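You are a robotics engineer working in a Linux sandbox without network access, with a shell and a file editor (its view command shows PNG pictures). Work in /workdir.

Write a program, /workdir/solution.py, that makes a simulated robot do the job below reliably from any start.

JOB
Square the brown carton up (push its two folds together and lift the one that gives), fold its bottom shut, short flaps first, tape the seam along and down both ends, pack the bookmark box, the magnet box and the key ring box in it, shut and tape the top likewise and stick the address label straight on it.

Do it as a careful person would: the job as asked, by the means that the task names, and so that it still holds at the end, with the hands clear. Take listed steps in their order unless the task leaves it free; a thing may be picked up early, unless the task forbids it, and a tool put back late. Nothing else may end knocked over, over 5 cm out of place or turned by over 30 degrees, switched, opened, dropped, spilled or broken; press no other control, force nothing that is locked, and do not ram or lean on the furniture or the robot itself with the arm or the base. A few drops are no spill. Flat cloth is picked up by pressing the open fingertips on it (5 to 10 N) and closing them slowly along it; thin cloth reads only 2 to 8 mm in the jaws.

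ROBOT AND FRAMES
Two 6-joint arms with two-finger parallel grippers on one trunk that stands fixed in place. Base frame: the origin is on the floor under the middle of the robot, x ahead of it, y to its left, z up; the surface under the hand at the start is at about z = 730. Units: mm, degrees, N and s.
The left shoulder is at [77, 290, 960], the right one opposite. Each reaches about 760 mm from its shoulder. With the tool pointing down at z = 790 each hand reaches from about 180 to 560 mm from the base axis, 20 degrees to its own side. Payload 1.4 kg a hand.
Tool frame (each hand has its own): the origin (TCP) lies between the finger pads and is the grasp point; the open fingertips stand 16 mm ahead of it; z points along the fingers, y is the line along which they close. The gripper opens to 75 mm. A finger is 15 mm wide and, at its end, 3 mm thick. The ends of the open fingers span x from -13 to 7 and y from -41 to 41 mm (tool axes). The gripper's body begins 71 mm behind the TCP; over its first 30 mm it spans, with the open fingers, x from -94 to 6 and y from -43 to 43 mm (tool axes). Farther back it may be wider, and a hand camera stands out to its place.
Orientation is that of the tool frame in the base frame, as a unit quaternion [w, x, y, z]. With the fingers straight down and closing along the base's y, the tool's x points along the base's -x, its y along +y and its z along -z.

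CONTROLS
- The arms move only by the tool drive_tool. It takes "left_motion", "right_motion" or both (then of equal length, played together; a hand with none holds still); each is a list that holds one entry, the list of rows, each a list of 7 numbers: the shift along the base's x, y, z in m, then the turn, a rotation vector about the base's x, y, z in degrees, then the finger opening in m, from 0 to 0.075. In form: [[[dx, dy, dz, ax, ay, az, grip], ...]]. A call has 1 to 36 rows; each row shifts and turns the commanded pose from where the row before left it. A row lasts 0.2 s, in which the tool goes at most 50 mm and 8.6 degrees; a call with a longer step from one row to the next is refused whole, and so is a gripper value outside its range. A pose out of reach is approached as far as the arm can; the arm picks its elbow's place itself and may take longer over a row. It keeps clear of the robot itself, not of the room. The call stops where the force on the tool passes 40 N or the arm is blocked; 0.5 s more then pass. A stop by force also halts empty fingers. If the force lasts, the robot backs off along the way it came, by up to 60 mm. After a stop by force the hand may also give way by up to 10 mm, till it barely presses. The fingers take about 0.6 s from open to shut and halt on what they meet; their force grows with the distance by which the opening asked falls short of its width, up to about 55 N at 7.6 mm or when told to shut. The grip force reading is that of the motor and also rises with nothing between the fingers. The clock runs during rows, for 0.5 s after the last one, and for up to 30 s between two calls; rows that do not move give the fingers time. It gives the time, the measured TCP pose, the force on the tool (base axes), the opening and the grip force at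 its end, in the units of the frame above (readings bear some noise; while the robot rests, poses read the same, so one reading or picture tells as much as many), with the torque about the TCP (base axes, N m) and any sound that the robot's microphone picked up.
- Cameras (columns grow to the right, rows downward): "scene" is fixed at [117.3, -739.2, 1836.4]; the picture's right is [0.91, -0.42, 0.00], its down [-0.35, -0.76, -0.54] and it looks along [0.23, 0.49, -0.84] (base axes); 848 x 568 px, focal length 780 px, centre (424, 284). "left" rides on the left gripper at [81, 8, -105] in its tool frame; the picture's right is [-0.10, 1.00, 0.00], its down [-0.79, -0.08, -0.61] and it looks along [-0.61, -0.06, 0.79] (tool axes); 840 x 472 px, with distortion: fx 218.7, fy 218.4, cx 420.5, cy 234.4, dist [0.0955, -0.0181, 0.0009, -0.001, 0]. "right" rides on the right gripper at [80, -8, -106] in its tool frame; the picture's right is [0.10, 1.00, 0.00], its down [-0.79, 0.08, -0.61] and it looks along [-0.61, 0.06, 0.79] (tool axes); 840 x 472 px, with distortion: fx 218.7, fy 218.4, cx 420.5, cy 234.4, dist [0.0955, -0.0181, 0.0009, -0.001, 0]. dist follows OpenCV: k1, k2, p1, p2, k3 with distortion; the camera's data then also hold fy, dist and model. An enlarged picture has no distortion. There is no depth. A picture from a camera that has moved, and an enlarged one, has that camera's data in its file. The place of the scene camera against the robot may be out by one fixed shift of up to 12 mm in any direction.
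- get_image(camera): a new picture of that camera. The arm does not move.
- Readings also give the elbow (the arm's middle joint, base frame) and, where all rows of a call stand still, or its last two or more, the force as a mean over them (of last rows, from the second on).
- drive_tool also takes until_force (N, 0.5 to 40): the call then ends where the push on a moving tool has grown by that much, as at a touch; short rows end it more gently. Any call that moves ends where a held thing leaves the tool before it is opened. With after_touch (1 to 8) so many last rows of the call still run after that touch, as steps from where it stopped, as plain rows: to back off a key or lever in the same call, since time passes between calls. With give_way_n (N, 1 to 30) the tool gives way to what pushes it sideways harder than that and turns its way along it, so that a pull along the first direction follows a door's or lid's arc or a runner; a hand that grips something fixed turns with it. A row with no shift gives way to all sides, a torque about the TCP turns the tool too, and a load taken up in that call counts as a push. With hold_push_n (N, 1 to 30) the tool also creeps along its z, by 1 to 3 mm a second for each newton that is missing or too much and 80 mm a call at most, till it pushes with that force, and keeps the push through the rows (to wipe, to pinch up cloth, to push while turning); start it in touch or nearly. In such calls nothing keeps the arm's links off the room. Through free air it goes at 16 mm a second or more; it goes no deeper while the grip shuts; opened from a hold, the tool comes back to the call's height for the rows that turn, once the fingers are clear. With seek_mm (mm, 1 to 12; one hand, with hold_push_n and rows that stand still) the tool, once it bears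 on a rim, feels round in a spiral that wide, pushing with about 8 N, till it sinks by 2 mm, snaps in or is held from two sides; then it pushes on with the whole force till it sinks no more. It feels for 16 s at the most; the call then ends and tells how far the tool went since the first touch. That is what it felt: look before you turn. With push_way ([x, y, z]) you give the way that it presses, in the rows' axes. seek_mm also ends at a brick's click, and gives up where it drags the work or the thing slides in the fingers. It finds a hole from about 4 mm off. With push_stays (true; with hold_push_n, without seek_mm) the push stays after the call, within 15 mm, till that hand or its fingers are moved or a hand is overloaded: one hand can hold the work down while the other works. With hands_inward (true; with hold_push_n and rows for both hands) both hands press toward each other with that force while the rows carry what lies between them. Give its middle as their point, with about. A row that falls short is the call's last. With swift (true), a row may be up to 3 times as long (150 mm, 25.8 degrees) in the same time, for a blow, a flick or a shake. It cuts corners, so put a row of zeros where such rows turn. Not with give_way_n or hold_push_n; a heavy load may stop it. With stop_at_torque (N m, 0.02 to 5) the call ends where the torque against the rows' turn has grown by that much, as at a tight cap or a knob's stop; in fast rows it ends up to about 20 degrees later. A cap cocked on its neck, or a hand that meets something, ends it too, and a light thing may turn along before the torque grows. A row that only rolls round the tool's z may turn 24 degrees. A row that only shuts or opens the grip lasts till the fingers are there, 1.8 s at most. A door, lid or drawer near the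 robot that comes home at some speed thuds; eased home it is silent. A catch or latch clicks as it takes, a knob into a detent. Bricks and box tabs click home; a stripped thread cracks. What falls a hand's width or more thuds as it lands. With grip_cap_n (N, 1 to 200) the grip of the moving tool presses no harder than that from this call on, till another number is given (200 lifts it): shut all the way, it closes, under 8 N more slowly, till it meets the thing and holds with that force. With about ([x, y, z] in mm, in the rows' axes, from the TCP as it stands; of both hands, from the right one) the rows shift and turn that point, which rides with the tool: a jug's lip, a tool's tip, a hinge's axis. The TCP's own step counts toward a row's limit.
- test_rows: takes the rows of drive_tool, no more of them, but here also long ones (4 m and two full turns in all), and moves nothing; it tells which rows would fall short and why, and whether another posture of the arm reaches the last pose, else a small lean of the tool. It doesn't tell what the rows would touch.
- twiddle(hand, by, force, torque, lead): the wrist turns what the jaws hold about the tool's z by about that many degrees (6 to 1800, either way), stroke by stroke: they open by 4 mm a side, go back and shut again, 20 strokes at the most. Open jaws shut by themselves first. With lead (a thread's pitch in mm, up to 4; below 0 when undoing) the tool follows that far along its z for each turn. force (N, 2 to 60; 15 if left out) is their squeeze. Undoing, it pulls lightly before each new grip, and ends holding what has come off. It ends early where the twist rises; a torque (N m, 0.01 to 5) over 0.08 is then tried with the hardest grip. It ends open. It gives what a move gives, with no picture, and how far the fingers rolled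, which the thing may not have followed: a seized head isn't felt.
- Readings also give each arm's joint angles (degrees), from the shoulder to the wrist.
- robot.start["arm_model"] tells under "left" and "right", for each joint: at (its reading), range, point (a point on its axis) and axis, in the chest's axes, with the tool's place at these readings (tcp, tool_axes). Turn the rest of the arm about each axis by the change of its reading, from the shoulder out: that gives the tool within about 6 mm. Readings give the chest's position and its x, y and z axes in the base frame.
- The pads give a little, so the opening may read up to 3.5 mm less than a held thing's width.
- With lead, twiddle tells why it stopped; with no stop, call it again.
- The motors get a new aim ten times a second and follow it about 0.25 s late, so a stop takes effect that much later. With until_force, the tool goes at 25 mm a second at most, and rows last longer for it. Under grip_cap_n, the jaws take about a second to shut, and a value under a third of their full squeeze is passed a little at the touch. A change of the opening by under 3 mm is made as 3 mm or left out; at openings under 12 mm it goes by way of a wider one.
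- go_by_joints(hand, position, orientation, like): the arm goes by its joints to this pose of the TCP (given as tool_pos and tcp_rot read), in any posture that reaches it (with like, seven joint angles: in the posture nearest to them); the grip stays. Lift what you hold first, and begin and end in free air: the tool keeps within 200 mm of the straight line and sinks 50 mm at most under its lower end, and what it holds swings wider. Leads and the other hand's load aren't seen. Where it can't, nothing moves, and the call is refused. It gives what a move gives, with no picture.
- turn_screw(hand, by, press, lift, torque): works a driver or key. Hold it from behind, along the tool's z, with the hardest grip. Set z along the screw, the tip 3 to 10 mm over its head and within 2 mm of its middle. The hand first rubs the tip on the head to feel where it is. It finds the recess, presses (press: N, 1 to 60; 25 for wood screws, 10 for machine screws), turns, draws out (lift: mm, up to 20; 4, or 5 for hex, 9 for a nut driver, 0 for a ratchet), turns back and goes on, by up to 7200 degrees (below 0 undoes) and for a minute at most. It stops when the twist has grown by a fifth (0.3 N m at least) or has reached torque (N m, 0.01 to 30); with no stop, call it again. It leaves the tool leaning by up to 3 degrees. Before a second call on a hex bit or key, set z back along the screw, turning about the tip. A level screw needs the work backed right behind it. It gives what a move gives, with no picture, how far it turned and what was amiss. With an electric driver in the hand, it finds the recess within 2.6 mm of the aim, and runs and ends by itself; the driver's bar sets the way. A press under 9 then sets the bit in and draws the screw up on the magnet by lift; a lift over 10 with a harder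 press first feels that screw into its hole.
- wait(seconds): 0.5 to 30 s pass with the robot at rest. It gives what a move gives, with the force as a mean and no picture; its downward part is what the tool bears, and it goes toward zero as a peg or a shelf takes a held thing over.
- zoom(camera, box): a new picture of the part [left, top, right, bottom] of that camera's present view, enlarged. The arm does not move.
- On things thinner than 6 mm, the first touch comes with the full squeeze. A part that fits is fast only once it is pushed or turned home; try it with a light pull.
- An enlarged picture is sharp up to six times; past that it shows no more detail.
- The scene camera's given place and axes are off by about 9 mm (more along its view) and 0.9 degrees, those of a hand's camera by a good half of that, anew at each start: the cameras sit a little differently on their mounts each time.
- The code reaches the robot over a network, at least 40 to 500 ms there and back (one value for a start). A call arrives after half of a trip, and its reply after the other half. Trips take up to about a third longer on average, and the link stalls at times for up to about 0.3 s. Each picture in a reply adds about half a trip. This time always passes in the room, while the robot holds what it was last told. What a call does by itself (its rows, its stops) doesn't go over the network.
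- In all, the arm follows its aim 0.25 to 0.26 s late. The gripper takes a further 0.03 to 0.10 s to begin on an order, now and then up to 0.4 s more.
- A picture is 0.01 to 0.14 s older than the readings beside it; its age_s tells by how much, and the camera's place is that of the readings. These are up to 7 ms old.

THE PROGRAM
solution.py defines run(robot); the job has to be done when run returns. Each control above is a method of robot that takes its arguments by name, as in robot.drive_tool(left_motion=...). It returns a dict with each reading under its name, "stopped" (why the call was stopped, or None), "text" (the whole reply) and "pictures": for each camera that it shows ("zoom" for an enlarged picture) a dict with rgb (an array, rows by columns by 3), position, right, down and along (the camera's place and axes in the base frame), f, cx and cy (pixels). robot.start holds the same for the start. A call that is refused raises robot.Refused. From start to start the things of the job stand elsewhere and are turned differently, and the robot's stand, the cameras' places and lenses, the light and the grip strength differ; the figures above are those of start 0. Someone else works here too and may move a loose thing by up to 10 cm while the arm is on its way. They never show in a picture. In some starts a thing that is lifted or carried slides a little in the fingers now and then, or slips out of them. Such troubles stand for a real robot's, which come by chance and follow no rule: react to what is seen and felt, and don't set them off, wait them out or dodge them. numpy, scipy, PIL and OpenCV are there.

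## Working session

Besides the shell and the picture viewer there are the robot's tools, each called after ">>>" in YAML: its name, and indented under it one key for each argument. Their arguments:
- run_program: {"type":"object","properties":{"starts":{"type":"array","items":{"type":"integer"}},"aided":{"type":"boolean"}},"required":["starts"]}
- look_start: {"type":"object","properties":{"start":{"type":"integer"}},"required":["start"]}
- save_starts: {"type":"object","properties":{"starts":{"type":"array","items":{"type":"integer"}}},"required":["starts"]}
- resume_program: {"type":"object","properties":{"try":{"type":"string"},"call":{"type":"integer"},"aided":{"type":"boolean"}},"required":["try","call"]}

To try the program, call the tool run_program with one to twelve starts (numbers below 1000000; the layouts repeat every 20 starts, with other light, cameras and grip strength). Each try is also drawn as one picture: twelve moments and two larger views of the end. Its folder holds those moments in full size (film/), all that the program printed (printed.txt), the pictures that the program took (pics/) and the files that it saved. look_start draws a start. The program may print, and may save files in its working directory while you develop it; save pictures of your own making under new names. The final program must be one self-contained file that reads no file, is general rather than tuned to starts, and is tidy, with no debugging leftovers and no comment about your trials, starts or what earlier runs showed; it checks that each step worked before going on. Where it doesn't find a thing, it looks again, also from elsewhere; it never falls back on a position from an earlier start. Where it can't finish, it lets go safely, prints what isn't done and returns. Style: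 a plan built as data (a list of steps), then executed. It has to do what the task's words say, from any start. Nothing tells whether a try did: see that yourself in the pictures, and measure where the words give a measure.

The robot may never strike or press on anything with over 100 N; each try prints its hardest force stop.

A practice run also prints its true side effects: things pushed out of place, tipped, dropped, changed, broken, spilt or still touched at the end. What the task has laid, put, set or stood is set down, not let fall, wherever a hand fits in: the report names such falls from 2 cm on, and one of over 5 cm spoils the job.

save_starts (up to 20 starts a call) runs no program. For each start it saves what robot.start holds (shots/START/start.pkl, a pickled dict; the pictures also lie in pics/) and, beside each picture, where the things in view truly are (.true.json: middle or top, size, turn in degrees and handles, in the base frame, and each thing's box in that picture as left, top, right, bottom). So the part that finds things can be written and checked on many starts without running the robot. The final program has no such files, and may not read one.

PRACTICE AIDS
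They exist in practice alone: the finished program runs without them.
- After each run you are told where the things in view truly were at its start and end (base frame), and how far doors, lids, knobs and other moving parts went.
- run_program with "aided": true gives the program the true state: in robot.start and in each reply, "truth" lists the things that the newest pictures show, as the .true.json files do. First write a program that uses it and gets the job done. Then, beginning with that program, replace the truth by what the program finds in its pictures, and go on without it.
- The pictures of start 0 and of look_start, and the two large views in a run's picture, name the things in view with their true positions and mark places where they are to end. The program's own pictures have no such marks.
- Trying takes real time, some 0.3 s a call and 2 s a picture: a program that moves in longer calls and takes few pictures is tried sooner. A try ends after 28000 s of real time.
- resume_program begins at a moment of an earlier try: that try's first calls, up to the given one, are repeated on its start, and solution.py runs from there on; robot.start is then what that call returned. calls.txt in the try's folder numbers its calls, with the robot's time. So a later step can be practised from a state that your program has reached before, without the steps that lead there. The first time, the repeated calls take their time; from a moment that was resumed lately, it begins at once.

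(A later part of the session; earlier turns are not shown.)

View /workdir/w/a.png

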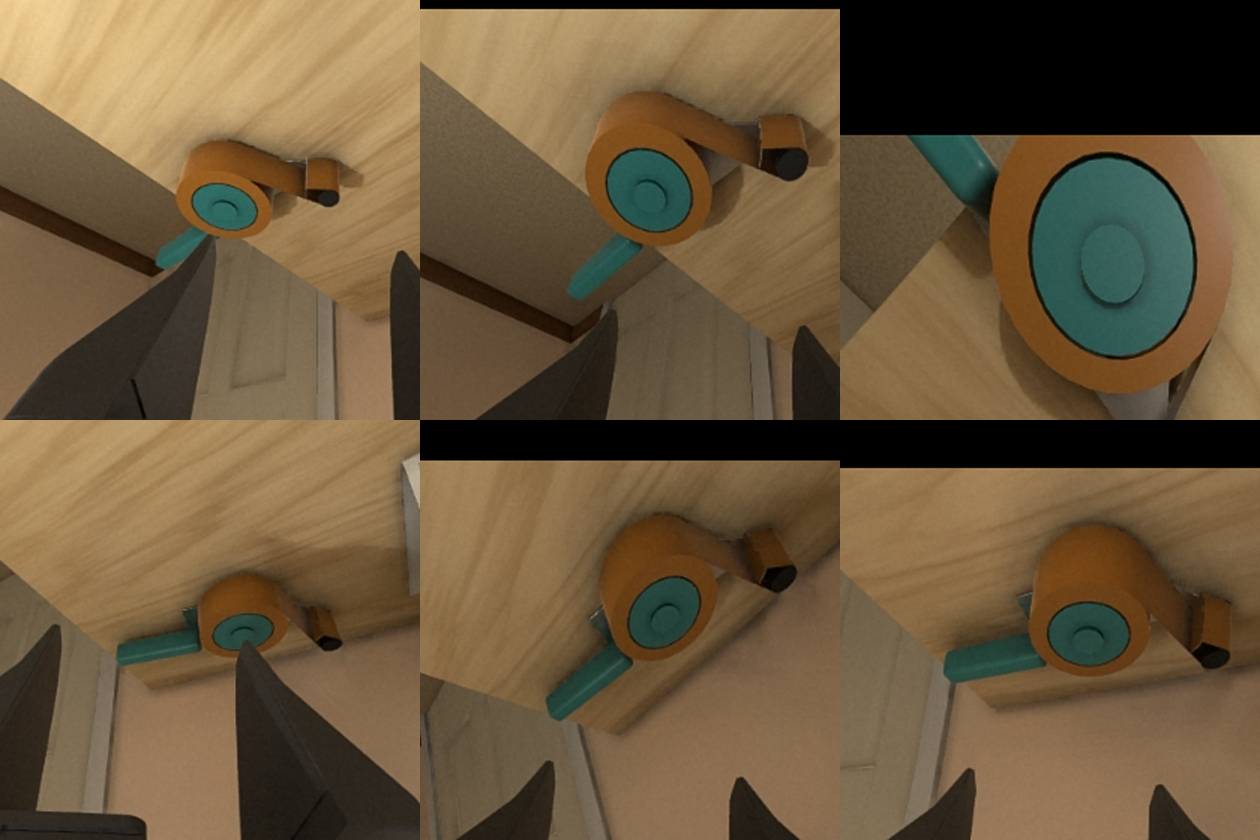

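```bash
cd /workdir/dev; cat > p30.py <<'EOF'
from ed import sub
sub('e', "    sheet = from_above(z, step, left=560)\n", "    sheet = from_above(z, step, far=910, near=60, left=560, right=-970)\n")
sub('e', '''def lacks_colour(box, hue, views, tints, others):
    """Whether the views show the top of a fitted box in another colour than its own."""
    length, width, height = vec(*box.size) / 2
    points = np.array([[box.at(x * length, y * width, height) for x in np.linspace(-0.85, 0.85, 12)]
                       for y in np.linspace(-0.7, 0.7, 5)])
    likeness = []
''', '''def lacks_colour(thing, hue, views, tints, others):
    """Whether the views show a fitted box or gun in another colour than its own."""
    points, likeness = thing.swatch(), []
''')
sub('d', '''    def parts(self):
        return [block((0, 0, 0), np.eye(3), vec(*self.size) / 2)]
''', '''    def swatch(self):
        """Rows of points that have its colour: on its top."""
        length, width, height = vec(*self.size) / 2
        return np.array([[self.at(x * length, y * width, height) for x in np.linspace(-0.85, 0.85, 12)]
                         for y in np.linspace(-0.7, 0.7, 5)])

    def parts(self):
        return [block((0, 0, 0), np.eye(3), vec(*self.size) / 2)]
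''')
sub('d', '''    def parts(self):
        roll = [block(GUN_HUB''', '''    def swatch(self):
        """A row of points that have its colour: along its handle."""
        return np.array([[self.at(x, -17, 0) for x in range(-140, -40, 8)]])

    def parts(self):
        roll = [block(GUN_HUB''')
sub('f', '''        """Looks for a thing close to its last place. The edges of other things may look like a box's, but not their colour."""
''', '''        """Looks for a thing close to its last place. Other edges may look like its own, but then the colour is wrong."""
''')
sub('f', "mistaken = name in BOXES and lacks_colour(fit.thing, BOXES[name][1], views,", "mistaken = name in HUES and lacks_colour(fit.thing, HUES[name], views,")
sub('f', '''GOOD_MATCH = 0.62
''', '''HUES = {GUN: TEAL, **{name: hue for name, (_, hue) in BOXES.items()}}
GOOD_MATCH = 0.62
''')
EOF
python3 p30.py; cat > q12.py <<'EOF'
from off import *
print=builtins.print
import time
r='115_start545'; job=obj(r,'state01')
for pics in ([65],[65,66],[124],[131,132],[142]):
    t=time.process_time(); f=find_gun(shots(r,pics),job.tints,ROBOT_BODY); print(pics,f.thing.centre.round(),round(f.thing.yaw),f.thing.over,round(f.match,2),f'{time.process_time()-t:.1f}s')
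# colour of the handle in all accepted gun fits
def likeness(thing,views,tints):
    points,L=thing.swatch(),[]
    for view in views:
        c,v=view.sample(view.colours(),points); L+=list(coloured(TEAL)(c[v]-tints[view.hand]))
    return (round(float(np.mean(L)),2) if L else None),len(L)
for d in sorted(glob.glob('/workdir/runs/11[0235]_*')+glob.glob('/workdir/runs/101_*')):
    r=os.path.basename(d); job=undump(open(sorted(glob.glob(d+'/state*'))[0],'rb').read()) if glob.glob(d+'/state*') else None; o=[]
    if not job: continue
    for l in open(d+'/log.txt'):
        m=re.match(r'  see tape p(\d+) m',l)
        if m and 'REJ' not in l and os.path.exists(f'{d}/fit{int(m[1]):03d}.pkl'):
            f=obj(r,f'fit{int(m[1]):03d}')
            if f['name']==GUN:
                try: o.append((int(m[1]),*likeness(f['fit'].thing,shots(r,[int(m[1])]),job.tints)))
                except AssertionError: pass
    print(r,len(o),[x for x in o if x[1] is None or x[1]<0.5])
EOF
python3 q12.py
```

```text
[65] [ 392. -764.  759.] 91 0 0.89 1.8s
[65, 66] [ 390. -764.  759.] 90 0 0.85 2.4s
[124] [ 390. -763.  759.] 90 0 0.79 1.8s
[131, 132] [ 417. -771.  759.] 96 0 0.83 2.4s
[142] [ 688. -618.  759.] 83 0 0.69 2.0s
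101_start60 5 []
101_start62 27 []
101_start64 5 []
101_start67 5 []
101_start68 13 []
101_start75 23 []
110_start402 10 []
110_start405 10 []
110_start409 5 []
110_start413 10 []
110_start415 5 []
110_start416 10 []
110_start417 12 []
110_start418 10 []
112_start402 10 []
112_start409 6 []
112_start415 27 []
112_start501 10 []
112_start503 16 []
112_start504 10 []
112_start505 10 []
112_start506 10 []
113_start409 10 []
113_start504 10 []
113_start521 10 []
113_start527 10 []
113_start530 12 []
113_start532 12 []
113_start534 10 []
113_start538 10 []
115_start540 10 []
115_start541 10 []
115_start543 10 []
115_start545 20 [(68, 0.0, 13), (127, None, 0), (128, 0.01, 13), (134, 0.0, 1), (135, 0.0, 12), (138, 0.0, 2), (139, 0.0, 13)]
115_start546 15 []
115_start548 5 []
115_start551 12 []
115_start559 10 []
```

```bash
cd /workdir/dev; cat > p31.py <<'EOF'
from ed import sub
sub('e', "far=910, near=60, left=560, right=-970", "left=560, right=-970")
sub('e', '''    fits = []
    for over, side, height in''', '''    def fitted(gun, reach, turn):
        fit = locate(gun, views, others, {"x": reach, "y": reach, "yaw": turn})
        return fit._replace(match=0) if lacks_colour(fit.thing, TEAL, views, tints, others) else fit

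    fits = []
    for over, side, height in''')
sub('e', '''locate(gun, views, others, {"x": 21, "y": 21, "yaw": 18}) if cover > 0.08''', '''fitted(gun, 21, 18) if cover > 0.08''')
sub('e', '''        fits += [locate(resting_gun(fit.thing.centre, fit.thing.yaw, ON_RIM), views, others, {"x": 49, "y": 49, "yaw": 36})
                 for fit in fits if fit.seen]
''', '''        fits += [fitted(resting_gun(fit.thing.centre, fit.thing.yaw, ON_RIM), 49, 36) for fit in fits if fit.seen]
''')
EOF
python3 p31.py; cat > q13.py <<'EOF'
from off import *
print=builtins.print
import time
ds=sorted(glob.glob('/workdir/runs/11[0235]_*')+glob.glob('/workdir/runs/10[45]_*'))[int(sys.argv[1])::2]
for d in ds:
    r=os.path.basename(d); job=obj(r,'state01'); V=shots(r,[10,11,12,22,23,24,25]); o=[]; t=time.process_time()
    old={n:job.things.pop(n) for n in [FEEDER,*BOXES,GUN,CARTON]}
    for n in [FEEDER,*BOXES,GUN]:
        f=job.search(n,V); e=norm(f.thing.centre-old[n].centre); job.things[n]=old[n]
        if e>6 or f.match<0.7: o.append((n,round(e),round(f.match,2)))
    print(r,o,end='; ' if not o else '\n',flush=True)
EOF
(timeout 560 python3 q13.py 0 > /tmp/a0.txt & timeout 560 python3 q13.py 1 > /tmp/a1.txt; wait); cat /tmp/a0.txt /tmp/a1.txt | sed 's/_start/_/g'
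```

```text
104_120 []; 104_127 []; 104_131 []; 104_133 []; 105_136 []; 105_139 []; 105_142 []; 105_149 []; 110_402 [('bookmark box', 734, 0.95)]
110_409 []; 110_415 []; 110_417 []; 112_402 []; 112_415 []; 112_503 []; 112_505 []; 113_409 []; 113_521 []; 113_530 []; 113_534 []; 115_540 []; 115_543 []; 115_546 []; 115_551 []; 104_122 []; 104_130 []; 104_132 []; 104_134 []; 105_137 []; 105_141 []; 105_144 []; 105_155 []; 110_405 []; 110_413 []; 110_416 []; 110_418 []; 112_409 []; 112_501 []; 112_504 []; 112_506 []; 113_504 []; 113_527 []; 113_532 []; 113_538 []; 115_541 []; 115_545 []; 115_548 []; 115_559 []; 
```

```bash
cd /workdir/dev && ls ../fin && wc -l ../fin/*.py && cat bld && cat q7.py
```

```text
a_geometry.py
b_rig.py
c_sight.py
d_things.py
e_find.py
f_job.py
g_clear.py
h_open.py
i_fold.py
j_tape.py
k_turn.py
l_pack.py
m_label.py
z_plan.py
   257 ../fin/a_geometry.py
   447 ../fin/b_rig.py
   240 ../fin/c_sight.py
   367 ../fin/d_things.py
   300 ../fin/e_find.py
   287 ../fin/f_job.py
   379 ../fin/g_clear.py
   323 ../fin/h_open.py
   270 ../fin/i_fold.py
   182 ../fin/j_tape.py
   196 ../fin/k_turn.py
   103 ../fin/l_pack.py
   189 ../fin/m_label.py
   116 ../fin/z_plan.py
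  3656 total
#!/usr/bin/env python3
"""bld final | bld [from=RUN:STEP] [stop=STEP] [tries=N] [dev files]"""
import sys,glob,zlib,base64,os,py_compile
src=''.join(open(f).read() for f in sorted(glob.glob('/workdir/fin/[a-z]_*.py'))); o=dict(a.split('=') for a in sys.argv[1:] if '=' in a)
if sys.argv[1:]!=['final']:
    src+='\n\n'
    if 'from' in o:
        r,k=o['from'].split(':'); d=glob.glob(f'/workdir/runs/{r}' if '_' in r else f'/workdir/runs/{r}*')[0]; f=glob.glob(f'{d}/state{int(k):02d}_*.pkl')[0]; call=int(f[:-4].split('_')[-1])
        src+=f'RESUME=({int(k)},{base64.b64encode(zlib.compress(open(f,"rb").read()))!r},{call})\n'; print('resume',os.path.basename(d),call)
    if 'stop' in o: src+=f'STOP={o["stop"]}\n'
    if 'tries' in o: src+=f'DEV_TRIES={o["tries"]}\n'
    for f in ['hook.py']+[a for a in sys.argv[1:] if '=' not in a]: src+=open('/workdir/dev/'+f).read()
open('/workdir/solution.py','w').write(src); py_compile.compile('/workdir/solution.py',doraise=True)
from dry3 import *
mod._log=open(os.devnull,'w')
for r in ('112_start501','112_start504','112_start503','112_start506','110_start409','110_start418','110_start405'):
  o=[]
  for x,y,yaw in ((295,-198,45),(340,-250,75),(300,-150,70),(450,-250,15),(380,-300,-20)):
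    job=upgrade(obj(r,'state13')); m=job.rig.robot=Mock(job); job.carton=job.carton.placed(vec(x,y,0),yaw)
    if job.space(job.carton,CARTON)<0: o.append('-'); continue
    try: set_for_packing(job,'bookmark box'); set_for_packing(job,'magnet box'); o.append(f'{m.calls}c')
    except Trouble as e: o.append(str(e)[:50])
  print(r,o)
```

```bash
cd /workdir/dev && (time A=1 ./D 1 25) 2>&1 | tail -40
```

```text
0 ok 472c 102p 14s
1 ok 477c 106p 39s
2 ok 482c 106p 15s
3 ok 483c 104p 30s
4 ok 475c 100p 16s
5 ok 471c 102p 34s
6 ok 486c 104p 28s
7 ok 463c 98p 16s
8 ok 471c 102p 14s
9 ok 491c 108p 32s
10 ok 463c 98p 15s
11 ok 472c 102p 17s
12 ok 471c 102p 16s
13 ok 475c 100p 14s
14 ok 484c 104p 16s
15 ok 457c 100p 27s
16 ok 484c 104p 15s [1l feeder 1 lift_off]
17 ok 494c 108p 14s
18 ok 501c 112p 34s
19 ok 449c 96p 14s

real	3m58.521s
user	6m59.437s
sys	0m0.244s
```

```bash
cd /workdir/dev && ./bld final && cd .. && wc solution.py && awk 'length>130{print FILENAME": "FNR": "length}' solution.py | head; python3 -m pyflakes solution.py 2>&1 | head; python3 - <<'E'
import ast,re,collections
src=open('/workdir/solution.py').read(); t=ast.parse(src)
names=collections.Counter(re.findall(r'[A-Za-z_]\w*',src))
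defs=[]
for n in ast.walk(t):
    if isinstance(n,(ast.FunctionDef,ast.ClassDef)): defs.append(n.name)
for n in t.body:
    if isinstance(n,ast.Assign):
        for x in ast.walk(n.targets[0]):
            if isinstance(x,ast.Name): defs.append(x.id)
used=collections.Counter()
for n in ast.walk(t):
    if isinstance(n,ast.Name) and isinstance(n.ctx,ast.Load): used[n.id]+=1
    if isinstance(n,ast.Attribute): used[n.attr]+=1
print('unused',[d for d in defs if used[d]==0])
top=collections.Counter(n.name for n in t.body if isinstance(n,(ast.FunctionDef,ast.ClassDef)))
print('dups',[k for k,v in top.items() if v>1])
# unused locals/args
for f in ast.walk(t):
    if isinstance(f,ast.FunctionDef):
        st={x.id for x in ast.walk(f) if isinstance(x,ast.Name) and isinstance(x.ctx,ast.Store)}|{a.arg for a in f.args.args}
        ld={x.id for x in ast.walk(f) if isinstance(x,ast.Name) and isinstance(x.ctx,ast.Load)}
        u=[s for s in st-ld if s not in('_','self')]
        if u: print(f.name,u)
E
grep -n "open(\|truth\|pickle\|import \|print(" solution.py; grep -n -i "start [0-9]\|trial\|earlier run\|debug\|todo" solution.py
```

```text
  3656  21299 172554 solution.py
solution.py: 3160: 137
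python3.13: No module named pyflakes
unused ['run', '__getitem__']
dups []
score ['floor']
6:import itertools
7:import math
8:import re
9:from collections import namedtuple
10:from contextlib import contextmanager
11:from dataclasses import dataclass, field, replace
12:from functools import cached_property, partial
14:import cv2
15:import numpy as np
16:from scipy import sparse
17:from scipy.spatial.distance import cdist
18:from scipy.spatial.transform import Rotation
3585:        print(f"Backing off: {trouble}.")
3632:            print(f"About to {step.words}: {news}.")
3635:            print(f"Trying to {step.words}: {trouble}.")
3646:        print(f"Letting go: {trouble}.")
3654:            print("Not done: " + "; ".join(step.words for step in PLAN[number:]) + ".")
3656:    print("The carton is packed, taped shut and labelled.")
```

```bash
cd /workdir/fin && cat g_clear.py
```

```text
# ---------------------------------------------------------------- picking things up and making room

WORK_EDGE = 85  # the carton is worked on to the right of this y
GUN_EDGE = -520  # the tape gun waits to the right of this y
GRASP_HEIGHT = 22
SLIDE_LAG = 6  # by which a box trails the fingertips that slide it
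LEAN_LIFT = 0.6  # mm per degree, which keeps the lower finger off the table
Grasp = namedtuple("Grasp", "tilt offset flip lean rise", defaults=(0,))
Grasp.__doc__ = """How a box is taken across its width: the tool's tilt and place along it, its heading, its
lean across it, and how much higher than usual it stays."""
BOX_GRASPS = [Grasp(*values, lean) for lean in (0, 12, -12) for values in nearest_first(both_ways(10, 4), (0, 15, -15), (0, 180))]


def box_aim(box, grasp):
    """The open hand round a box."""
    height = GRASP_HEIGHT - box.size[2] / 2 - 0.1 * abs(grasp.tilt) + LEAN_LIFT * abs(grasp.lean) + grasp.rise
    rotation = box.rotation @ rx(grasp.lean) @ leaning(grasp.flip, grasp.tilt)
    return Aim(box.at(grasp.offset, 0, height), rotation, min(75.0, box.size[1] + 18 + 0.5 * abs(grasp.lean)))


def grasp_ease(job, hand, name, box, grasp, floor):
    aim = box_aim(box, grasp)
    least = job.rig.ease([{hand: aim}, {hand: aim.up(60)}], [name], floor)
    if box.floor < TABLE_Z + 15:
        tips = np.array([aim.point + aim.rotation @ (x, y * (aim.grip / 2 + 3), 0) for x in (-15, 3) for y in (1, -1)])
        least = min(least, gaps(tips, stacked([job.things["table"].desk()])).min())
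    return least


def pick_box(job, hand, name, grasp):
    rig = job.rig
    job.approach(name, {hand: box_aim(job.things[name], grasp).up(job.things[name].size[2] + 32).gripping(75.0)})
    box = job.things[name]
    aim = box_aim(box, grasp)
    rig.move({hand: aim.moved((box.size[2] + 8) * box.rotation[:, 2])})
    rig.settle(hand)
    if rig.move({hand: aim}, speed=5, touch=7):
        rig.move({hand: aim.up(60)})
        job.lost[name] = hand
        raise Trouble(f"the fingers met something beside the {name}")
    rig.settle(hand)
    rig.grip([hand], 0.0, 14)
    if not -7 < rig[hand].gap() - box.size[1] < 3 + 0.5 * abs(grasp.lean):
        rig.grip([hand], aim.grip)
        rig.move({hand: aim.up(60)})
        job.lost[name] = hand
        raise Trouble(f"the {name} is not between the fingers")
    job.take(hand, name, box_aim(box, grasp._replace(lean=0)).up(LEAN_LIFT * abs(grasp.lean)), box.size[1] - 2)
    lift_off(job, hand)


def lift_off(job, hand):
    """Raises the hand's load, drawing it away from anything that overhangs it."""
    arm = job.rig[hand]
    ways = ([arm.aim.up(18), arm.aim.moved((x, y, 30)), arm.aim.moved((x, y, 55))]
            for x, y in nearest_first((0, -12, -24), both_ways(12, 2)))
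    way = best(ways, lambda aims, floor: job.rig.ease([{hand: aim, "cargo": {hand: arm.cargo}} for aim in aims[1:]],
                                                      (), floor), 12)[0]
    job.rig.move(*({hand: aim} for aim in way), speed=12)


def way_out(aim):
    """Two aims that take the open hand off a thing. A finger that lies under it is drawn out first."""
    if abs(aim.rotation[2, 1]) < 0.7:
        return [aim.up(45), aim.up(80)]
    drawn = aim.moved(-45 * unit(at_height(aim.rotation[:, 2], 0)))
    return [drawn, drawn.up(70)]


def set_down(job, hand, target):
    """Lowers what the hand holds onto the target's place and lets go of it."""
    rig, arm = job.rig, job.rig[hand]
    aim = arm.cargo.aim_for(target)
    rig.move({hand: aim.up(14)}, speed=12)
    arm.correct(0.85, UP)
    rig.move({hand: aim.up(6)}, speed=4)
    rig.move({hand: aim}, speed=3, grip_cap_n=14)
    opening = min(75.0, job.loads[hand].gap + (38 if isinstance(target, Gun) else 20))
    job.leave(hand, target)
    rig.grip([hand], opening)
    rig.move(*({hand: stage} for stage in way_out(arm.aim)), loose=True)


def put_back(job, hand):
    """Sets the hand's load down where it was taken from."""
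    origin = job.loads[hand].origin
    job.rig.travel({hand: job.rig[hand].cargo.aim_for(origin).up(60)}, speed=30)
    set_down(job, hand, origin)


def move_box(job, hand, name, target, grasp):
    rig = job.rig
    job.park(OTHER[hand])
    pick_box(job, hand, name, grasp)
    there = box_aim(target, grasp._replace(lean=0))
    rig.travel({hand: there.up(55).gripping(0.0)}, speed=30)
    set_down(job, hand, target)
    rig.grip([hand], 75.0)
    if not job.glance(name, [hand]):
        job.find(name, hand)


def box_grasps(job, hand, name, box, least=2):
    """The grasps by which a hand can take a box, each with its margin."""
    grasps = ((grasp, grasp_ease(job, hand, name, box, grasp, least)) for grasp in BOX_GRASPS)
    return ((grasp, margin) for grasp, margin in grasps if margin > least)


def best_move(job, hand, name, targets, enough=12):
    """The first of the targets that a box can be moved to with ease: the target and grasp, and the margin."""
    grasps = list(itertools.islice(box_grasps(job, hand, name, job.things[name]), 30))

    def score(option, floor):
        target, (grasp, margin) = option
        return margin if margin <= floor else min(margin, grasp_ease(job, hand, name, target, grasp._replace(lean=0), floor))

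    option, margin = best(itertools.product(targets, grasps), score, min(enough, max([0] + [m for _, m in grasps])))
    return option and (option[0], option[1][0]), margin


def box_places(job, name):
    """Free places for a box left of the work, the most out of the way first."""
    box, table = job.things[name], job.things["table"]
    solids, places = job.rig.solids("table", name), []
    for x, y, yaw in itertools.product(range(30, 400, 15), range(-220, 170, 12), (0, 90, 30, -30)):
        place = box.laid(table, table.at(x, y, 0), yaw)
        local = (place.outline - table.centre) @ table.rotation
        if place.floor > TABLE_Z + 15:
            safe = local[:, 0].max() < 205 and x < 165 and local[:, 1].min() > 5 and y > 45
        else:
            safe = table.overhang(place.outline) < 12 and gaps(place.outline, stacked([table.desk()])).min() > 12
        jaws = np.array([place.at(k, side * (box.size[1] / 2 + 14), 0) for k in (-15, 15) for side in (1, -1)])
        if (safe and place.outline[:, 1].min() > WORK_EDGE + 15 and place.centre[0] > 215
                and gaps(place.outline, solids).min() > 19 and gaps(jaws, solids).min() > 10):
            places.append((max(-y, y / 2 + 60) + 0.15 * x + 0.2 * abs(yaw), place))
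    places = [place for _, place in sorted(places, key=lambda entry: entry[0])][:120]
    return [place.varied("turn", flip) for place in places for flip in (0, 180)]


def staging(job, names):
    """Moves that get these boxes out of the way one after the other, or None."""
    before, moves = dict(job.things), []
    for name in names:
        move, margin = best_move(job, LEFT, name, box_places(job, name))
        if margin < 2:
            break
        moves.append((name, *move))
        job.things[name] = move[0]
    job.things.update(before)
    return moves if len(moves) == len(names) else None


def clearing(job, names):
    """The fewest moves that get these boxes out of the way."""
    for order in (order for count in range(4) for order in itertools.permutations(BOXES, count)):
        moves = staging(job, order) if set(names) <= set(order) else None
        if moves is not None:
            return moves
    raise HemmedIn("there is no room to set the boxes aside", sorted(BOXES, key=lambda name: job.space(job.things[name], name)))


def pass_on(job, taker, name, handy):
    """Lays a box at a place that is handy for one hand, by as wide a margin as can be had."""
    spots = nearest_first(both_ways(18, 7), both_ways(15, 4), (0, 20, 40, 60))
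    spots = [job.things[name].laid(job.things["table"], vec(350 + x, y, 0), -yaw * SIDE[taker]) for x, y, yaw in spots]
    for hand, wanted in itertools.product((OTHER[taker], taker), (14, 10, 6)):
        places = itertools.islice((place for place in spots if job.space(place, name) > wanted + 8 and handy(place, wanted)), 30)
        move, margin = best_move(job, hand, name, [place.varied("turn", flip) for place in places for flip in (0, 180)])
        if margin >= wanted / 3:
            return move_box(job, hand, name, *move)
    raise HemmedIn(f"the {name} can't be taken where it lies", [name])


def pass_to_left(job, name):
    pass_on(job, LEFT, name, lambda place, wanted: any(box_grasps(job, LEFT, name, place, wanted - 2)))


def lay_flat(job, name):
    """Takes a fallen box off what it has come to lie on."""
    moves = staging(job, [name])
    if moves:
        move_box(job, LEFT, *moves[0])
    else:
        pass_to_left(job, name)


def free_places(job, name, room):
    """The places that a box can be slid to, where it has that much room and a hand can take it."""
    box, table = job.things[name], job.things["table"]
    tight = min(job.space(box, name), 8) - 2
    for x, y in nearest_first(both_ways(25, 7), both_ways(25, 7))[1:]:
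        place = box.placed(box.centre + (x, y, 0), box.yaw)
        if (job.space(place, name, overhang=room) > room
                and {table.level(point) for point in place.outline} == {table.level(box.centre)}
                and all(job.space(stage, name) > tight for stage in between(box, place, 8))
                and any(any(box_grasps(job, hand, name, place, 9)) for hand in HANDS)):
            yield place


def on_top(box, along, tool):
    """The fingertips on a box's middle, or toward one of its ends."""
    return tip_at(box.at(along * (box.size[0] / 2 - 17), 0, box.size[2] / 2 + 2), tool)


def sliding_ease(job, slide, floor):
    name, place, hand, along, tool = slide
    stages = [job.things[name], *(between(job.things[name], place, 3) if place else ())]
    return job.rig.ease([{hand: on_top(box, along, tool).up(up)} for box in stages for up in (0, 35)], [name], floor)


def slides(job, name, room):
    """Ways to slide a box. Fingers that are tilted much farther would not touch it with their pads."""
    poses = nearest_first(both_ways(30, 4), (15, 0, 30, -15, -30), both_ways(25, 2), (0, -1, 1))
    holds = [(hand, along, rz(heading(job.things[name].centre - SHOULDER[hand]) + turn) @ rx(lean) @ leaning(0, tilt))
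             for turn, tilt, lean, along in poses for hand in HANDS]
    holds = [hold for hold in holds if sliding_ease(job, (name, None, *hold), 2) > 2]
    return ((name, place, *hold) for place in itertools.islice(free_places(job, name, room), 10) for hold in holds)


def slide_free(job, names):
    """Slides one of these boxes, which no hand can get round, into the open under the fingertips; or else its neighbour."""
    rig, hemmed = job.rig, stacked([part for name in names for part in job.things[name].blocks()])
    beside = [name for name in BOXES if name in job.things and gaps(job.things[name].outline, hemmed).min() < 40]
    ways = (slide for name in dict.fromkeys([*names, *beside]) for slide in slides(job, name, 16 if name in names else 46))
    name, place, hand, along, tool = choose(ways, partial(sliding_ease, job), f"slide the {names[0]} free", enough=12)
    job.park(OTHER[hand])
    job.approach(name, {hand: on_top(job.things[name], along, tool).up(35)})
    rig.move({hand: on_top(job.things[name], along, tool).up(20)})
    rig.settle(hand)
    touch = rig.feel_down(hand, 40, 5)
    shift = at_height(place.centre - job.things[name].centre, 0)
    there = touch.moved(shift + SLIDE_LAG * unit(shift))
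    rig.move({hand: touch.pushing(-5 * UP)}, {hand: there.pushing(-5 * UP)}, speed=8)
    job.things[name] = place
    rig.move({hand: there}, {hand: there.up(35)})
    job.find(name, hand)


def clear_boxes(job):
    """Has the left hand set aside the boxes that lie in the carton's way. The right hand passes it those that it can't take."""
    for _ in range(3):
        in_the_way = [name for name in BOXES if job.things[name].outline[:, 1].min() < WORK_EDGE]
        near = [name for name in in_the_way if any(box_grasps(job, LEFT, name, job.things[name]))]
        for name, target, grasp in clearing(job, near):
            move_box(job, LEFT, name, target, grasp)
        for name in sorted(set(in_the_way) - set(near)):
            pass_to_left(job, name)


# -- the tape gun

GunGrasp = namedtuple("GunGrasp", "along tilt roll lean")
GunGrasp.__doc__ = "Where along its handle the gun is taken, and the tool's tilt along it, its roll, and its lean across it."
WORKING_GRASP = GunGrasp(-38, 18, 180, 0)
FLAT_LEAN = 68  # reaches farthest, and lets the gun be turned over
GUN_GRASPS = [GunGrasp(*values, lean) for lean in (0, 22, -22, FLAT_LEAN, -FLAT_LEAN)
              for values in nearest_first((-66, -88, -110), (14, 2, 26, -10, 40, -25, -40), (0, 180))]


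def gun_aim(gun, grasp):
    """The open hand round the gun's handle, with the lower finger clear of the table."""
    rotation = gun.rotation @ rx(grasp.lean - gun.over) @ leaning(0, grasp.tilt, grasp.roll)
    return Aim(gun.at(grasp.along, -17, 0), rotation, 60.0).up(0.08 * abs(grasp.lean)).back(0.08 * abs(grasp.lean))


def gun_ease(job, gun, grasp, floor):
    aim = gun_aim(gun, grasp)
    return job.rig.ease([{RIGHT: stage, "at": gun} for stage in (aim, *way_out(aim))], [GUN], floor)


def pick_gun(job, grasp):
    rig = job.rig
    job.approach(GUN, {RIGHT: way_out(gun_aim(job.things[GUN], grasp))[-1].gripping(75.0)})
    aim = gun_aim(job.things[GUN], grasp)
    near, clear = ({RIGHT: stage} for stage in way_out(aim))
    rig.move(near)
    rig.settle(RIGHT)
    if rig.move({RIGHT: aim}, speed=5, touch=7):
        rig.move(near, clear)
        job.lost[GUN] = RIGHT
        raise Trouble("the fingers met something beside the tape gun's handle")
    rig.settle(RIGHT)
    rig.grip([RIGHT], 0.0)
    if not 17 < rig[RIGHT].gap() < 26 + min(20, 0.5 * abs(wrap(grasp.lean - job.things[GUN].over, 0, 180))):
        rig.grip([RIGHT], aim.grip)
        rig.move(near, clear)
        job.lost[GUN] = RIGHT
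        raise Trouble("the tape gun's handle is not between the fingers")
    job.take(RIGHT, GUN, rig[RIGHT].here(), 22)


def turned_grasp(grasp, gun, target):
    """A grasp of the gun once that lies as the target does; None if the hand would then come from below."""
    lean = wrap(90 * round(grasp.lean / 90) + target.over - gun.over) if target.over != gun.over else grasp.lean
    return grasp._replace(lean=float(np.clip(lean, -FLAT_LEAN, FLAT_LEAN))) if abs(lean) <= 90 else None


def gun_move(job, gun, targets):
    """The first of the targets that a gun can be moved to, with the grasp as it is before and after; and the margin."""
    leeway = np.clip(-job.space(gun, GUN, overhang=200), 0, 12)  # where it lies against something, the fingers may touch that too
    grasps = [(grasp, leeway + gun_ease(job, gun, grasp, 2 - leeway)) for grasp in GUN_GRASPS
              if gun.at(grasp.along, -17, 0)[2] > TABLE_Z + 25]
    grasps = [(grasp, margin) for grasp, margin in grasps if margin > 2]
    moves = ((target, grasp, turned_grasp(grasp, gun, target), margin) for target in targets for grasp, margin in grasps)
    move, margin = best((move for move in moves if move[2]),
                        lambda move, floor: min(move[3], gun_ease(job, move[0], move[2], floor)),
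                        min(11, max([0] + [margin for _, margin in grasps])))
    return move and move[:3], margin


def shift_gun(job, targets):
    """Moves the gun to one of the targets: just off the table, unless it has to be turned over or to pass something."""
    rig, gun = job.rig, job.things[GUN]
    move, margin = gun_move(job, gun, targets)
    if margin < 2:
        raise Trouble("there is no room to move the tape gun")
    target, before, after = move
    low = gun.over == target.over and min(job.space(stage, GUN, overhang=200) for stage in between(gun, target, 8)) > 0
    pick_gun(job, before)
    job.gun_home = job.gun_home or job.loads[RIGHT].origin
    there = gun_aim(target, after).gripping(0.0)
    if low:
        rig.move({RIGHT: rig[RIGHT].aim.up(18)}, {RIGHT: there.up(18)}, speed=10, turn=4)
    else:
        lift_off(job, RIGHT)
        rig.travel({RIGHT: there.up(75)}, speed=20)
        rig.move({RIGHT: there.up(35)}, speed=8)
        rig[RIGHT].cargo = target.seen_from(there)
    set_down(job, RIGHT, target)
    job.find(GUN, RIGHT)


def readiness(job, gun, floor=0):
    """By what margin the gun lies out of the carton's way, and so that it can be taken for taping."""
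    if gun.over != FACE_UP:
        return -100
    least = min(job.space(gun, GUN, overhang=70) / 2, 12 + (GUN_EDGE - gun.outline[:, 1].max()) / 5)
    for grasp in (GUN_GRASPS[0], WORKING_GRASP):
        least = min(least, gun_ease(job, gun, grasp, floor)) if least > floor else least
    return least


def lies_ready(job):
    return readiness(job, job.things[GUN]) > 0


def stopovers(job, ready):
    """Free places between the gun and where it is to lie ready, from which it can be moved on to there."""
    gun = job.things[GUN]
    for over, stage, turn in itertools.product(dict.fromkeys((FACE_UP, gun.over)), between(gun, ready, 3)[::-1],
                                               both_ways(30, 6)[:-1]):
        place = resting_gun(stage.centre, ready.yaw + turn, over)
        onward = [ready] if over == FACE_UP else [ready.placed(ready.centre, ready.yaw + turn) for turn in both_ways(30, 2)]
        if job.space(place, GUN, overhang=70) > 10 and gun_move(job, place, onward)[1] > 10:
            yield place


def ready_gun(job):
    """Lays the gun ready for taping, in as many moves as that takes."""
    job.find(GUN, RIGHT)
    spots = itertools.product(range(280, 480, 20), range(-700, -520, 10), (35, 45, 55))
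    places = sorted((resting_gun(vec(x, y, 0), yaw) for x, y, yaw in spots),
                    key=partial(displacement, job.gun_home or job.things[GUN]))
    for _ in range(5):
        if job.gun_home is not None and lies_ready(job):
            return
        ready = choose(places, partial(readiness, job), "lay the tape gun ready", enough=11.5)
        direct = gun_move(job, job.things[GUN], [ready])[1] > 6
        shift_gun(job, itertools.chain([ready], () if direct else stopovers(job, ready)))
    raise Trouble("the tape gun does not come to lie ready")


def return_gun(job):
    job.find(GUN, RIGHT)
    shift_gun(job, [job.gun_home])
    if displacement(job.things[GUN], job.gun_home) > 25:
        raise Trouble("the tape gun is not where it was to be set down")
```

```bash
cd /workdir && sed -n 3156,3163p solution.py; grep -n "def score" -A6 solution.py | head -60; sed -n 1,6p solution.py
```

```text
        return [{LEFT: tipping_push(carton, tool, angle), "at": tipped(carton, angle)} for angle in (0, 20, 40)]

    def stops(tool):
        return [{RIGHT: foot_stop(carton, tool), "at": tipped(carton, 20)}, {RIGHT: foot_stop(carton, tool, 40).up(60)},
                *({RIGHT: foot_stop(carton, tool, 20).back(70).toward(receiver(carton, 44, 40), share)} for share in (0, 0.3, 0.5, 0.7))]

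    return {LEFT: best_tool(job, (-80, 50, -90), pushes, floor), RIGHT: best_tool(job, (60, 60, 90), stops, floor)}

1719:        def score(aim, floor):
1720-            q, margin = arm.solve(aim)
1721-            return 3 * margin if 3 * margin <= max(floor, 0) else min(3 * margin, self.rig.clearance(hand, q, 75, solids, other))
1722-
1723-        self.rig.travel({hand: choose(aims(), score, f"look with the {hand} hand", least=8)})
1724-        return View(self.rig, hand)
1725-
--
2013:    def score(option, floor):
2014-        target, (grasp, margin) = option
2015-        return margin if margin <= floor else min(margin, grasp_ease(job, hand, name, target, grasp._replace(lean=0), floor))
2016-
2017-    option, margin = best(itertools.product(targets, grasps), score, min(enough, max([0] + [m for _, m in grasps])))
2018-    return option and (option[0], option[1][0]), margin
2019-
--
2368:    def score(hand, touch, floor):
2369-        moments = [{hand: drag_tip(place, hand, *touch).up(up)} for place in (job.carton, target) for up in (5, 50)]
2370-        return rig.ease(moments, [CARTON], floor)
2371-
2372-    def tips(place, up=0):
2373-        return {hand: drag_tip(place, hand, *touches[hand]).up(up) for hand in HANDS}
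2374-
--
2413:    def score(place, floor):
2414-        least = opening_ease(job, place, stand, max(floor, -5))
2415-        return least if least <= max(floor, -5) or slide_way(job, place) else -5
2416-
2417-    for _ in range(3):
2418-        margin = opening_ease(job, job.carton, stand, -5)
2419-        if margin > (3 if job.carton.shear < LOOSE_SHEAR else -2):
--
2908:    def score(along, low):
2909-        moments = [{LEFT: anchor(carton, along, up), RIGHT: roller_aim(held, carton, DOWN_THE_END[k]), "cargo": {RIGHT: held}}
2910-                   for up, k in ((0, 1), (0, 3), (70, -1))]
2911-        return job.rig.ease(moments, [CARTON, GUN], max(low, floor))
2912-    return best((-15, 20, 60), score, 18)
2913-
2914-
--
3119:    def score(place, floor):
3120-        turned = place.placed(place.centre, target.yaw)
3121-        return min(job.space(stage, CARTON, overhang=25) for stage in between(place, turned, 6) + between(turned, target, 6))
3122-
3123-    shifts = nearest_first(both_ways(12, 4) + [-60, -72], both_ways(20, 3))
3124-    return best((job.carton.placed(job.carton.centre + (x, y, 0), job.carton.yaw) for x, y in shifts), score,
3125-                min(18, score(target, 0) - 1))[0]
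--
3298:    def score(stand, floor):
3299-        least = berthing_ease(job, name, stand, floor)
3300-        return min(least, carton_ease(job, [over_shorts(stand), short_pinch(stand)], [stand], floor))
3301-
3302-    if berthing_ease(job, name, job.carton, 0) <= 0:
3303-        carry(job, choose((stand.turned_about() for stand in packing_stands(job.carton)), score, "pack the carton"))
3304-
--
3415:    def score(hold, low):
3416-        taking = [label_pinch(feeder, hold, 55), label_pinch(feeder, hold), *peeling(feeder, hold)]
3417-        least = job.rig.ease([{LEFT: aim} for aim in taking], [FEEDER], max(low, floor))
3418-        if least > max(low, floor):
"""Makes up a flat carton, packs three boxes in it, tapes it shut and labels it.

The arms first calibrate themselves from what their cameras see. After that every
place is a true place in the base frame (mm, degrees, N), found with the hand cameras.
"""
import itertools
```

```bash
cd /workdir/dev && cat > q8.py <<'E'
from dry3 import *
mod._log=open(os.devnull,'w')
import time
for x,y,yaw in ((390,-764,90),(390,-700,90),(450,-720,60),(500,-600,0),(350,-780,-90),(300,-800,120)):
    job=upgrade(obj('115_start545','state09')); m=job.rig.robot=Mock(job)
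    g=job.things[GUN]
    job.things[GUN]=resting_gun(vec(x,y,0),yaw)
    t=time.time()
    try: ready_gun(job); print(x,y,yaw,m.calls,'calls',round(time.time()-t))
    except Trouble as e: print(x,y,yaw,e)
E
timeout 500 python3 q8.py
```

```text
390 -764 90 there is no room to move the tape gun
390 -700 90 12 calls 1
450 -720 60 12 calls 1
500 -600 0 12 calls 1
350 -780 -90 12 calls 1
300 -800 120 there is no room to move the tape gun
```

```bash
cd /workdir/fin && grep -n "class Gun" -A62 d_things.py; cd ../dev; cat > q9.py <<'E'
from dry3 import *
mod._log=open(os.devnull,'w')
job=upgrade(obj('115_start545','state09')); m=job.rig.robot=Mock(job)
t=job.things['table']; print(t.centre,t.yaw)
for x,y,yaw in ((390,-764,90),(300,-800,120),(450,-800,120),(520,-700,150)):
    g=job.things[GUN]=resting_gun(vec(x,y,0),yaw)
    print(x,y,yaw,'overhang',t.overhang(g.outline))
    for along in (-30,-45,-66):
      r=[]
      for tilt in (-60,-50,-40,-25,25,40,50,60):
        r.append(round(max(gun_ease(job,g,GunGrasp(along,tilt,roll,lean),-100) for roll in (0,180) for lean in (0,22,-22,68,-68))))
      print(along,r)
E
python3 q9.py
```

```text
200:class Gun(Thing):
201-    """The tape gun as it lies on its side, with x toward its nose."""
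202-    over: int = 0  # how far it is turned about its length from the side on which it can be taken for taping
203-    spacing, weight, balance = 9, 4.6, (20, -10, 0)
204-
205-    @property
206-    def yaw(self):
207-        return heading(self.rotation[:, 0])
208-
209-    @cached_property
210-    def bulk(self):
211-        return np.column_stack([GUN_BALLS[:, :3] @ self.rotation.T + self.centre, GUN_BALLS[:, 3]])
212-
213-    def swatch(self):
214-        """A row of points that have its colour: along its handle."""
215-        return np.array([[self.at(x, -17, 0) for x in range(-140, -40, 8)]])
216-
217-    def parts(self):
218-        roll = [block(GUN_HUB, rz(turn), (52, 22, 29)) for turn in (0, 45, 90, 135)]
219-        return roll + [block((-88.5, -17, 0), np.eye(3), (64.5, 11, 19)), block((118, -36, 0), rz(-35), (44, 16, 29)),
220-                       spanning((-36, -34, -29), (0, 24, -27))]
221-
222-    def screens(self):
223-        roll = [Block(part.centre, part.rotation, part.half - (3, 0, 6)) for part in self.blocks()[:4]]
224-        return self.blocks()[4:5] + roll * (self.over == ON_RIM)
225-
226-    def edges(self):
227-        face = circle(*GUN_HUB[:2], 37, 25) + circle(*GUN_HUB[:2], 53, 24) + circle(*GUN_ROLLER[:2], 11.5, 25, 6)
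228-        back = [(a, b) for a, b in circle(*GUN_HUB[:2], 37, -25) + circle(*GUN_HUB[:2], 53, -24) if a[1] + b[1] > 60]
229-        if self.over == FACE_DOWN:
230-            return back + loop(*(vec(x, y, -27) for x, y in GUN_PLATE)) + cuboid(-94, -17, 58, 10, -10, 24)
231-        if self.rotation[2, 0] < -0.7:  # nose down, the roller is seen from the front as well
232-            face += circle(*GUN_ROLLER[:2], 11.5, -25, 6) + [(GUN_ROLLER + (12, -2, -24), GUN_ROLLER + (12, -2, 24))]
233-        return face + back * (self.over == ON_RIM) + cuboid(-88.5, -17, 64, 10, -17, 17)
234-
235-
236-def resting_gun(spot, yaw, over=0):
237-    pitch, height = (20.4, 48) if over == ON_RIM else (0, 29)
238-    return Gun(at_height(spot, TABLE_Z + height), rz(yaw) @ ry(-pitch) @ rx(over), over)
239-
240-
241-LABEL_HALF = (57, 38)
242-FACE_UP, ON_RIM, FACE_DOWN = 0, -90, 180
243-GUN_HUB, GUN_ROLLER = vec(41, 9.5, 0), vec(142, -51, 0)
244-GUN_PLATE = ((-36, 24), (70, 27), (151, -43), (143, -52), (96, -41), (-36, -34))  # on the side that usually lies below
245-GUN_BALLS = np.array([[*(GUN_HUB + 27 * rz(turn)[:, 0] + z * UP), 28] for turn in range(0, 360, 60) for z in (-6, 6)]
246-                     + [[x, y, z, 15] for x, y in ((142, -51), (125, -32), (105, -20)) for z in (-15, 15)]
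247-                     + [[x, -17, 0, 18] for x in range(-135, -10, 25)])
248-
249-FLAP = 80
250-FLAT_SHEAR = 3.0
251-SIDES = ("far", "left", "near", "right")
252-
253-
254-@dataclass(frozen=True)
255-class Carton(Thing):
256-    """The carton. Its z points to the end that is worked on, its y to the left along the seam.
257-
258-    shear is the angle between its walls (90 when square). flaps holds how far the four flaps at
259-    that end are folded in, under the same for all those at the other end, and taped whether
260-    the seam at that end is. Flaps that are not among the creased ones stand nearly straight.
261-    """
262-    shear: float = 90.0
[146.4 209.8 730. ] 0.20904739869217792
390 -764 90 overhang 117.3266836685259
-30 [-27, -23, -21, -13, -217, -244, -258, -270]
-45 [-25, -27, -21, 3, -222, -249, -263, -274]
-66 [-29, -30, -23, -27, -229, -256, -269, -281]
300 -800 120 overhang 129.26891690815432
-30 [-27, -23, -17, 3, -237, -256, -268, -278]
-45 [-25, -27, -16, -200, -242, -261, -273, -283]
-66 [-29, -26, -12, -207, -249, -268, -280, -290]
450 -800 120 overhang 129.81620050389597
-30 [-27, -23, -35, -215, -262, -282, -294, -305]
-45 [-25, -27, -202, -218, -267, -287, -299, -310]
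-66 [-29, -30, -203, -213, -274, -294, -306, -317]
520 -700 150 overhang -28.114088094786894
-30 [-27, -23, -17, -205, -252, -272, -284, -295]
-45 [-25, -27, -16, -210, -257, -277, -289, -300]
-66 [-29, -26, -12, -217, -264, -284, -296, -307]
```

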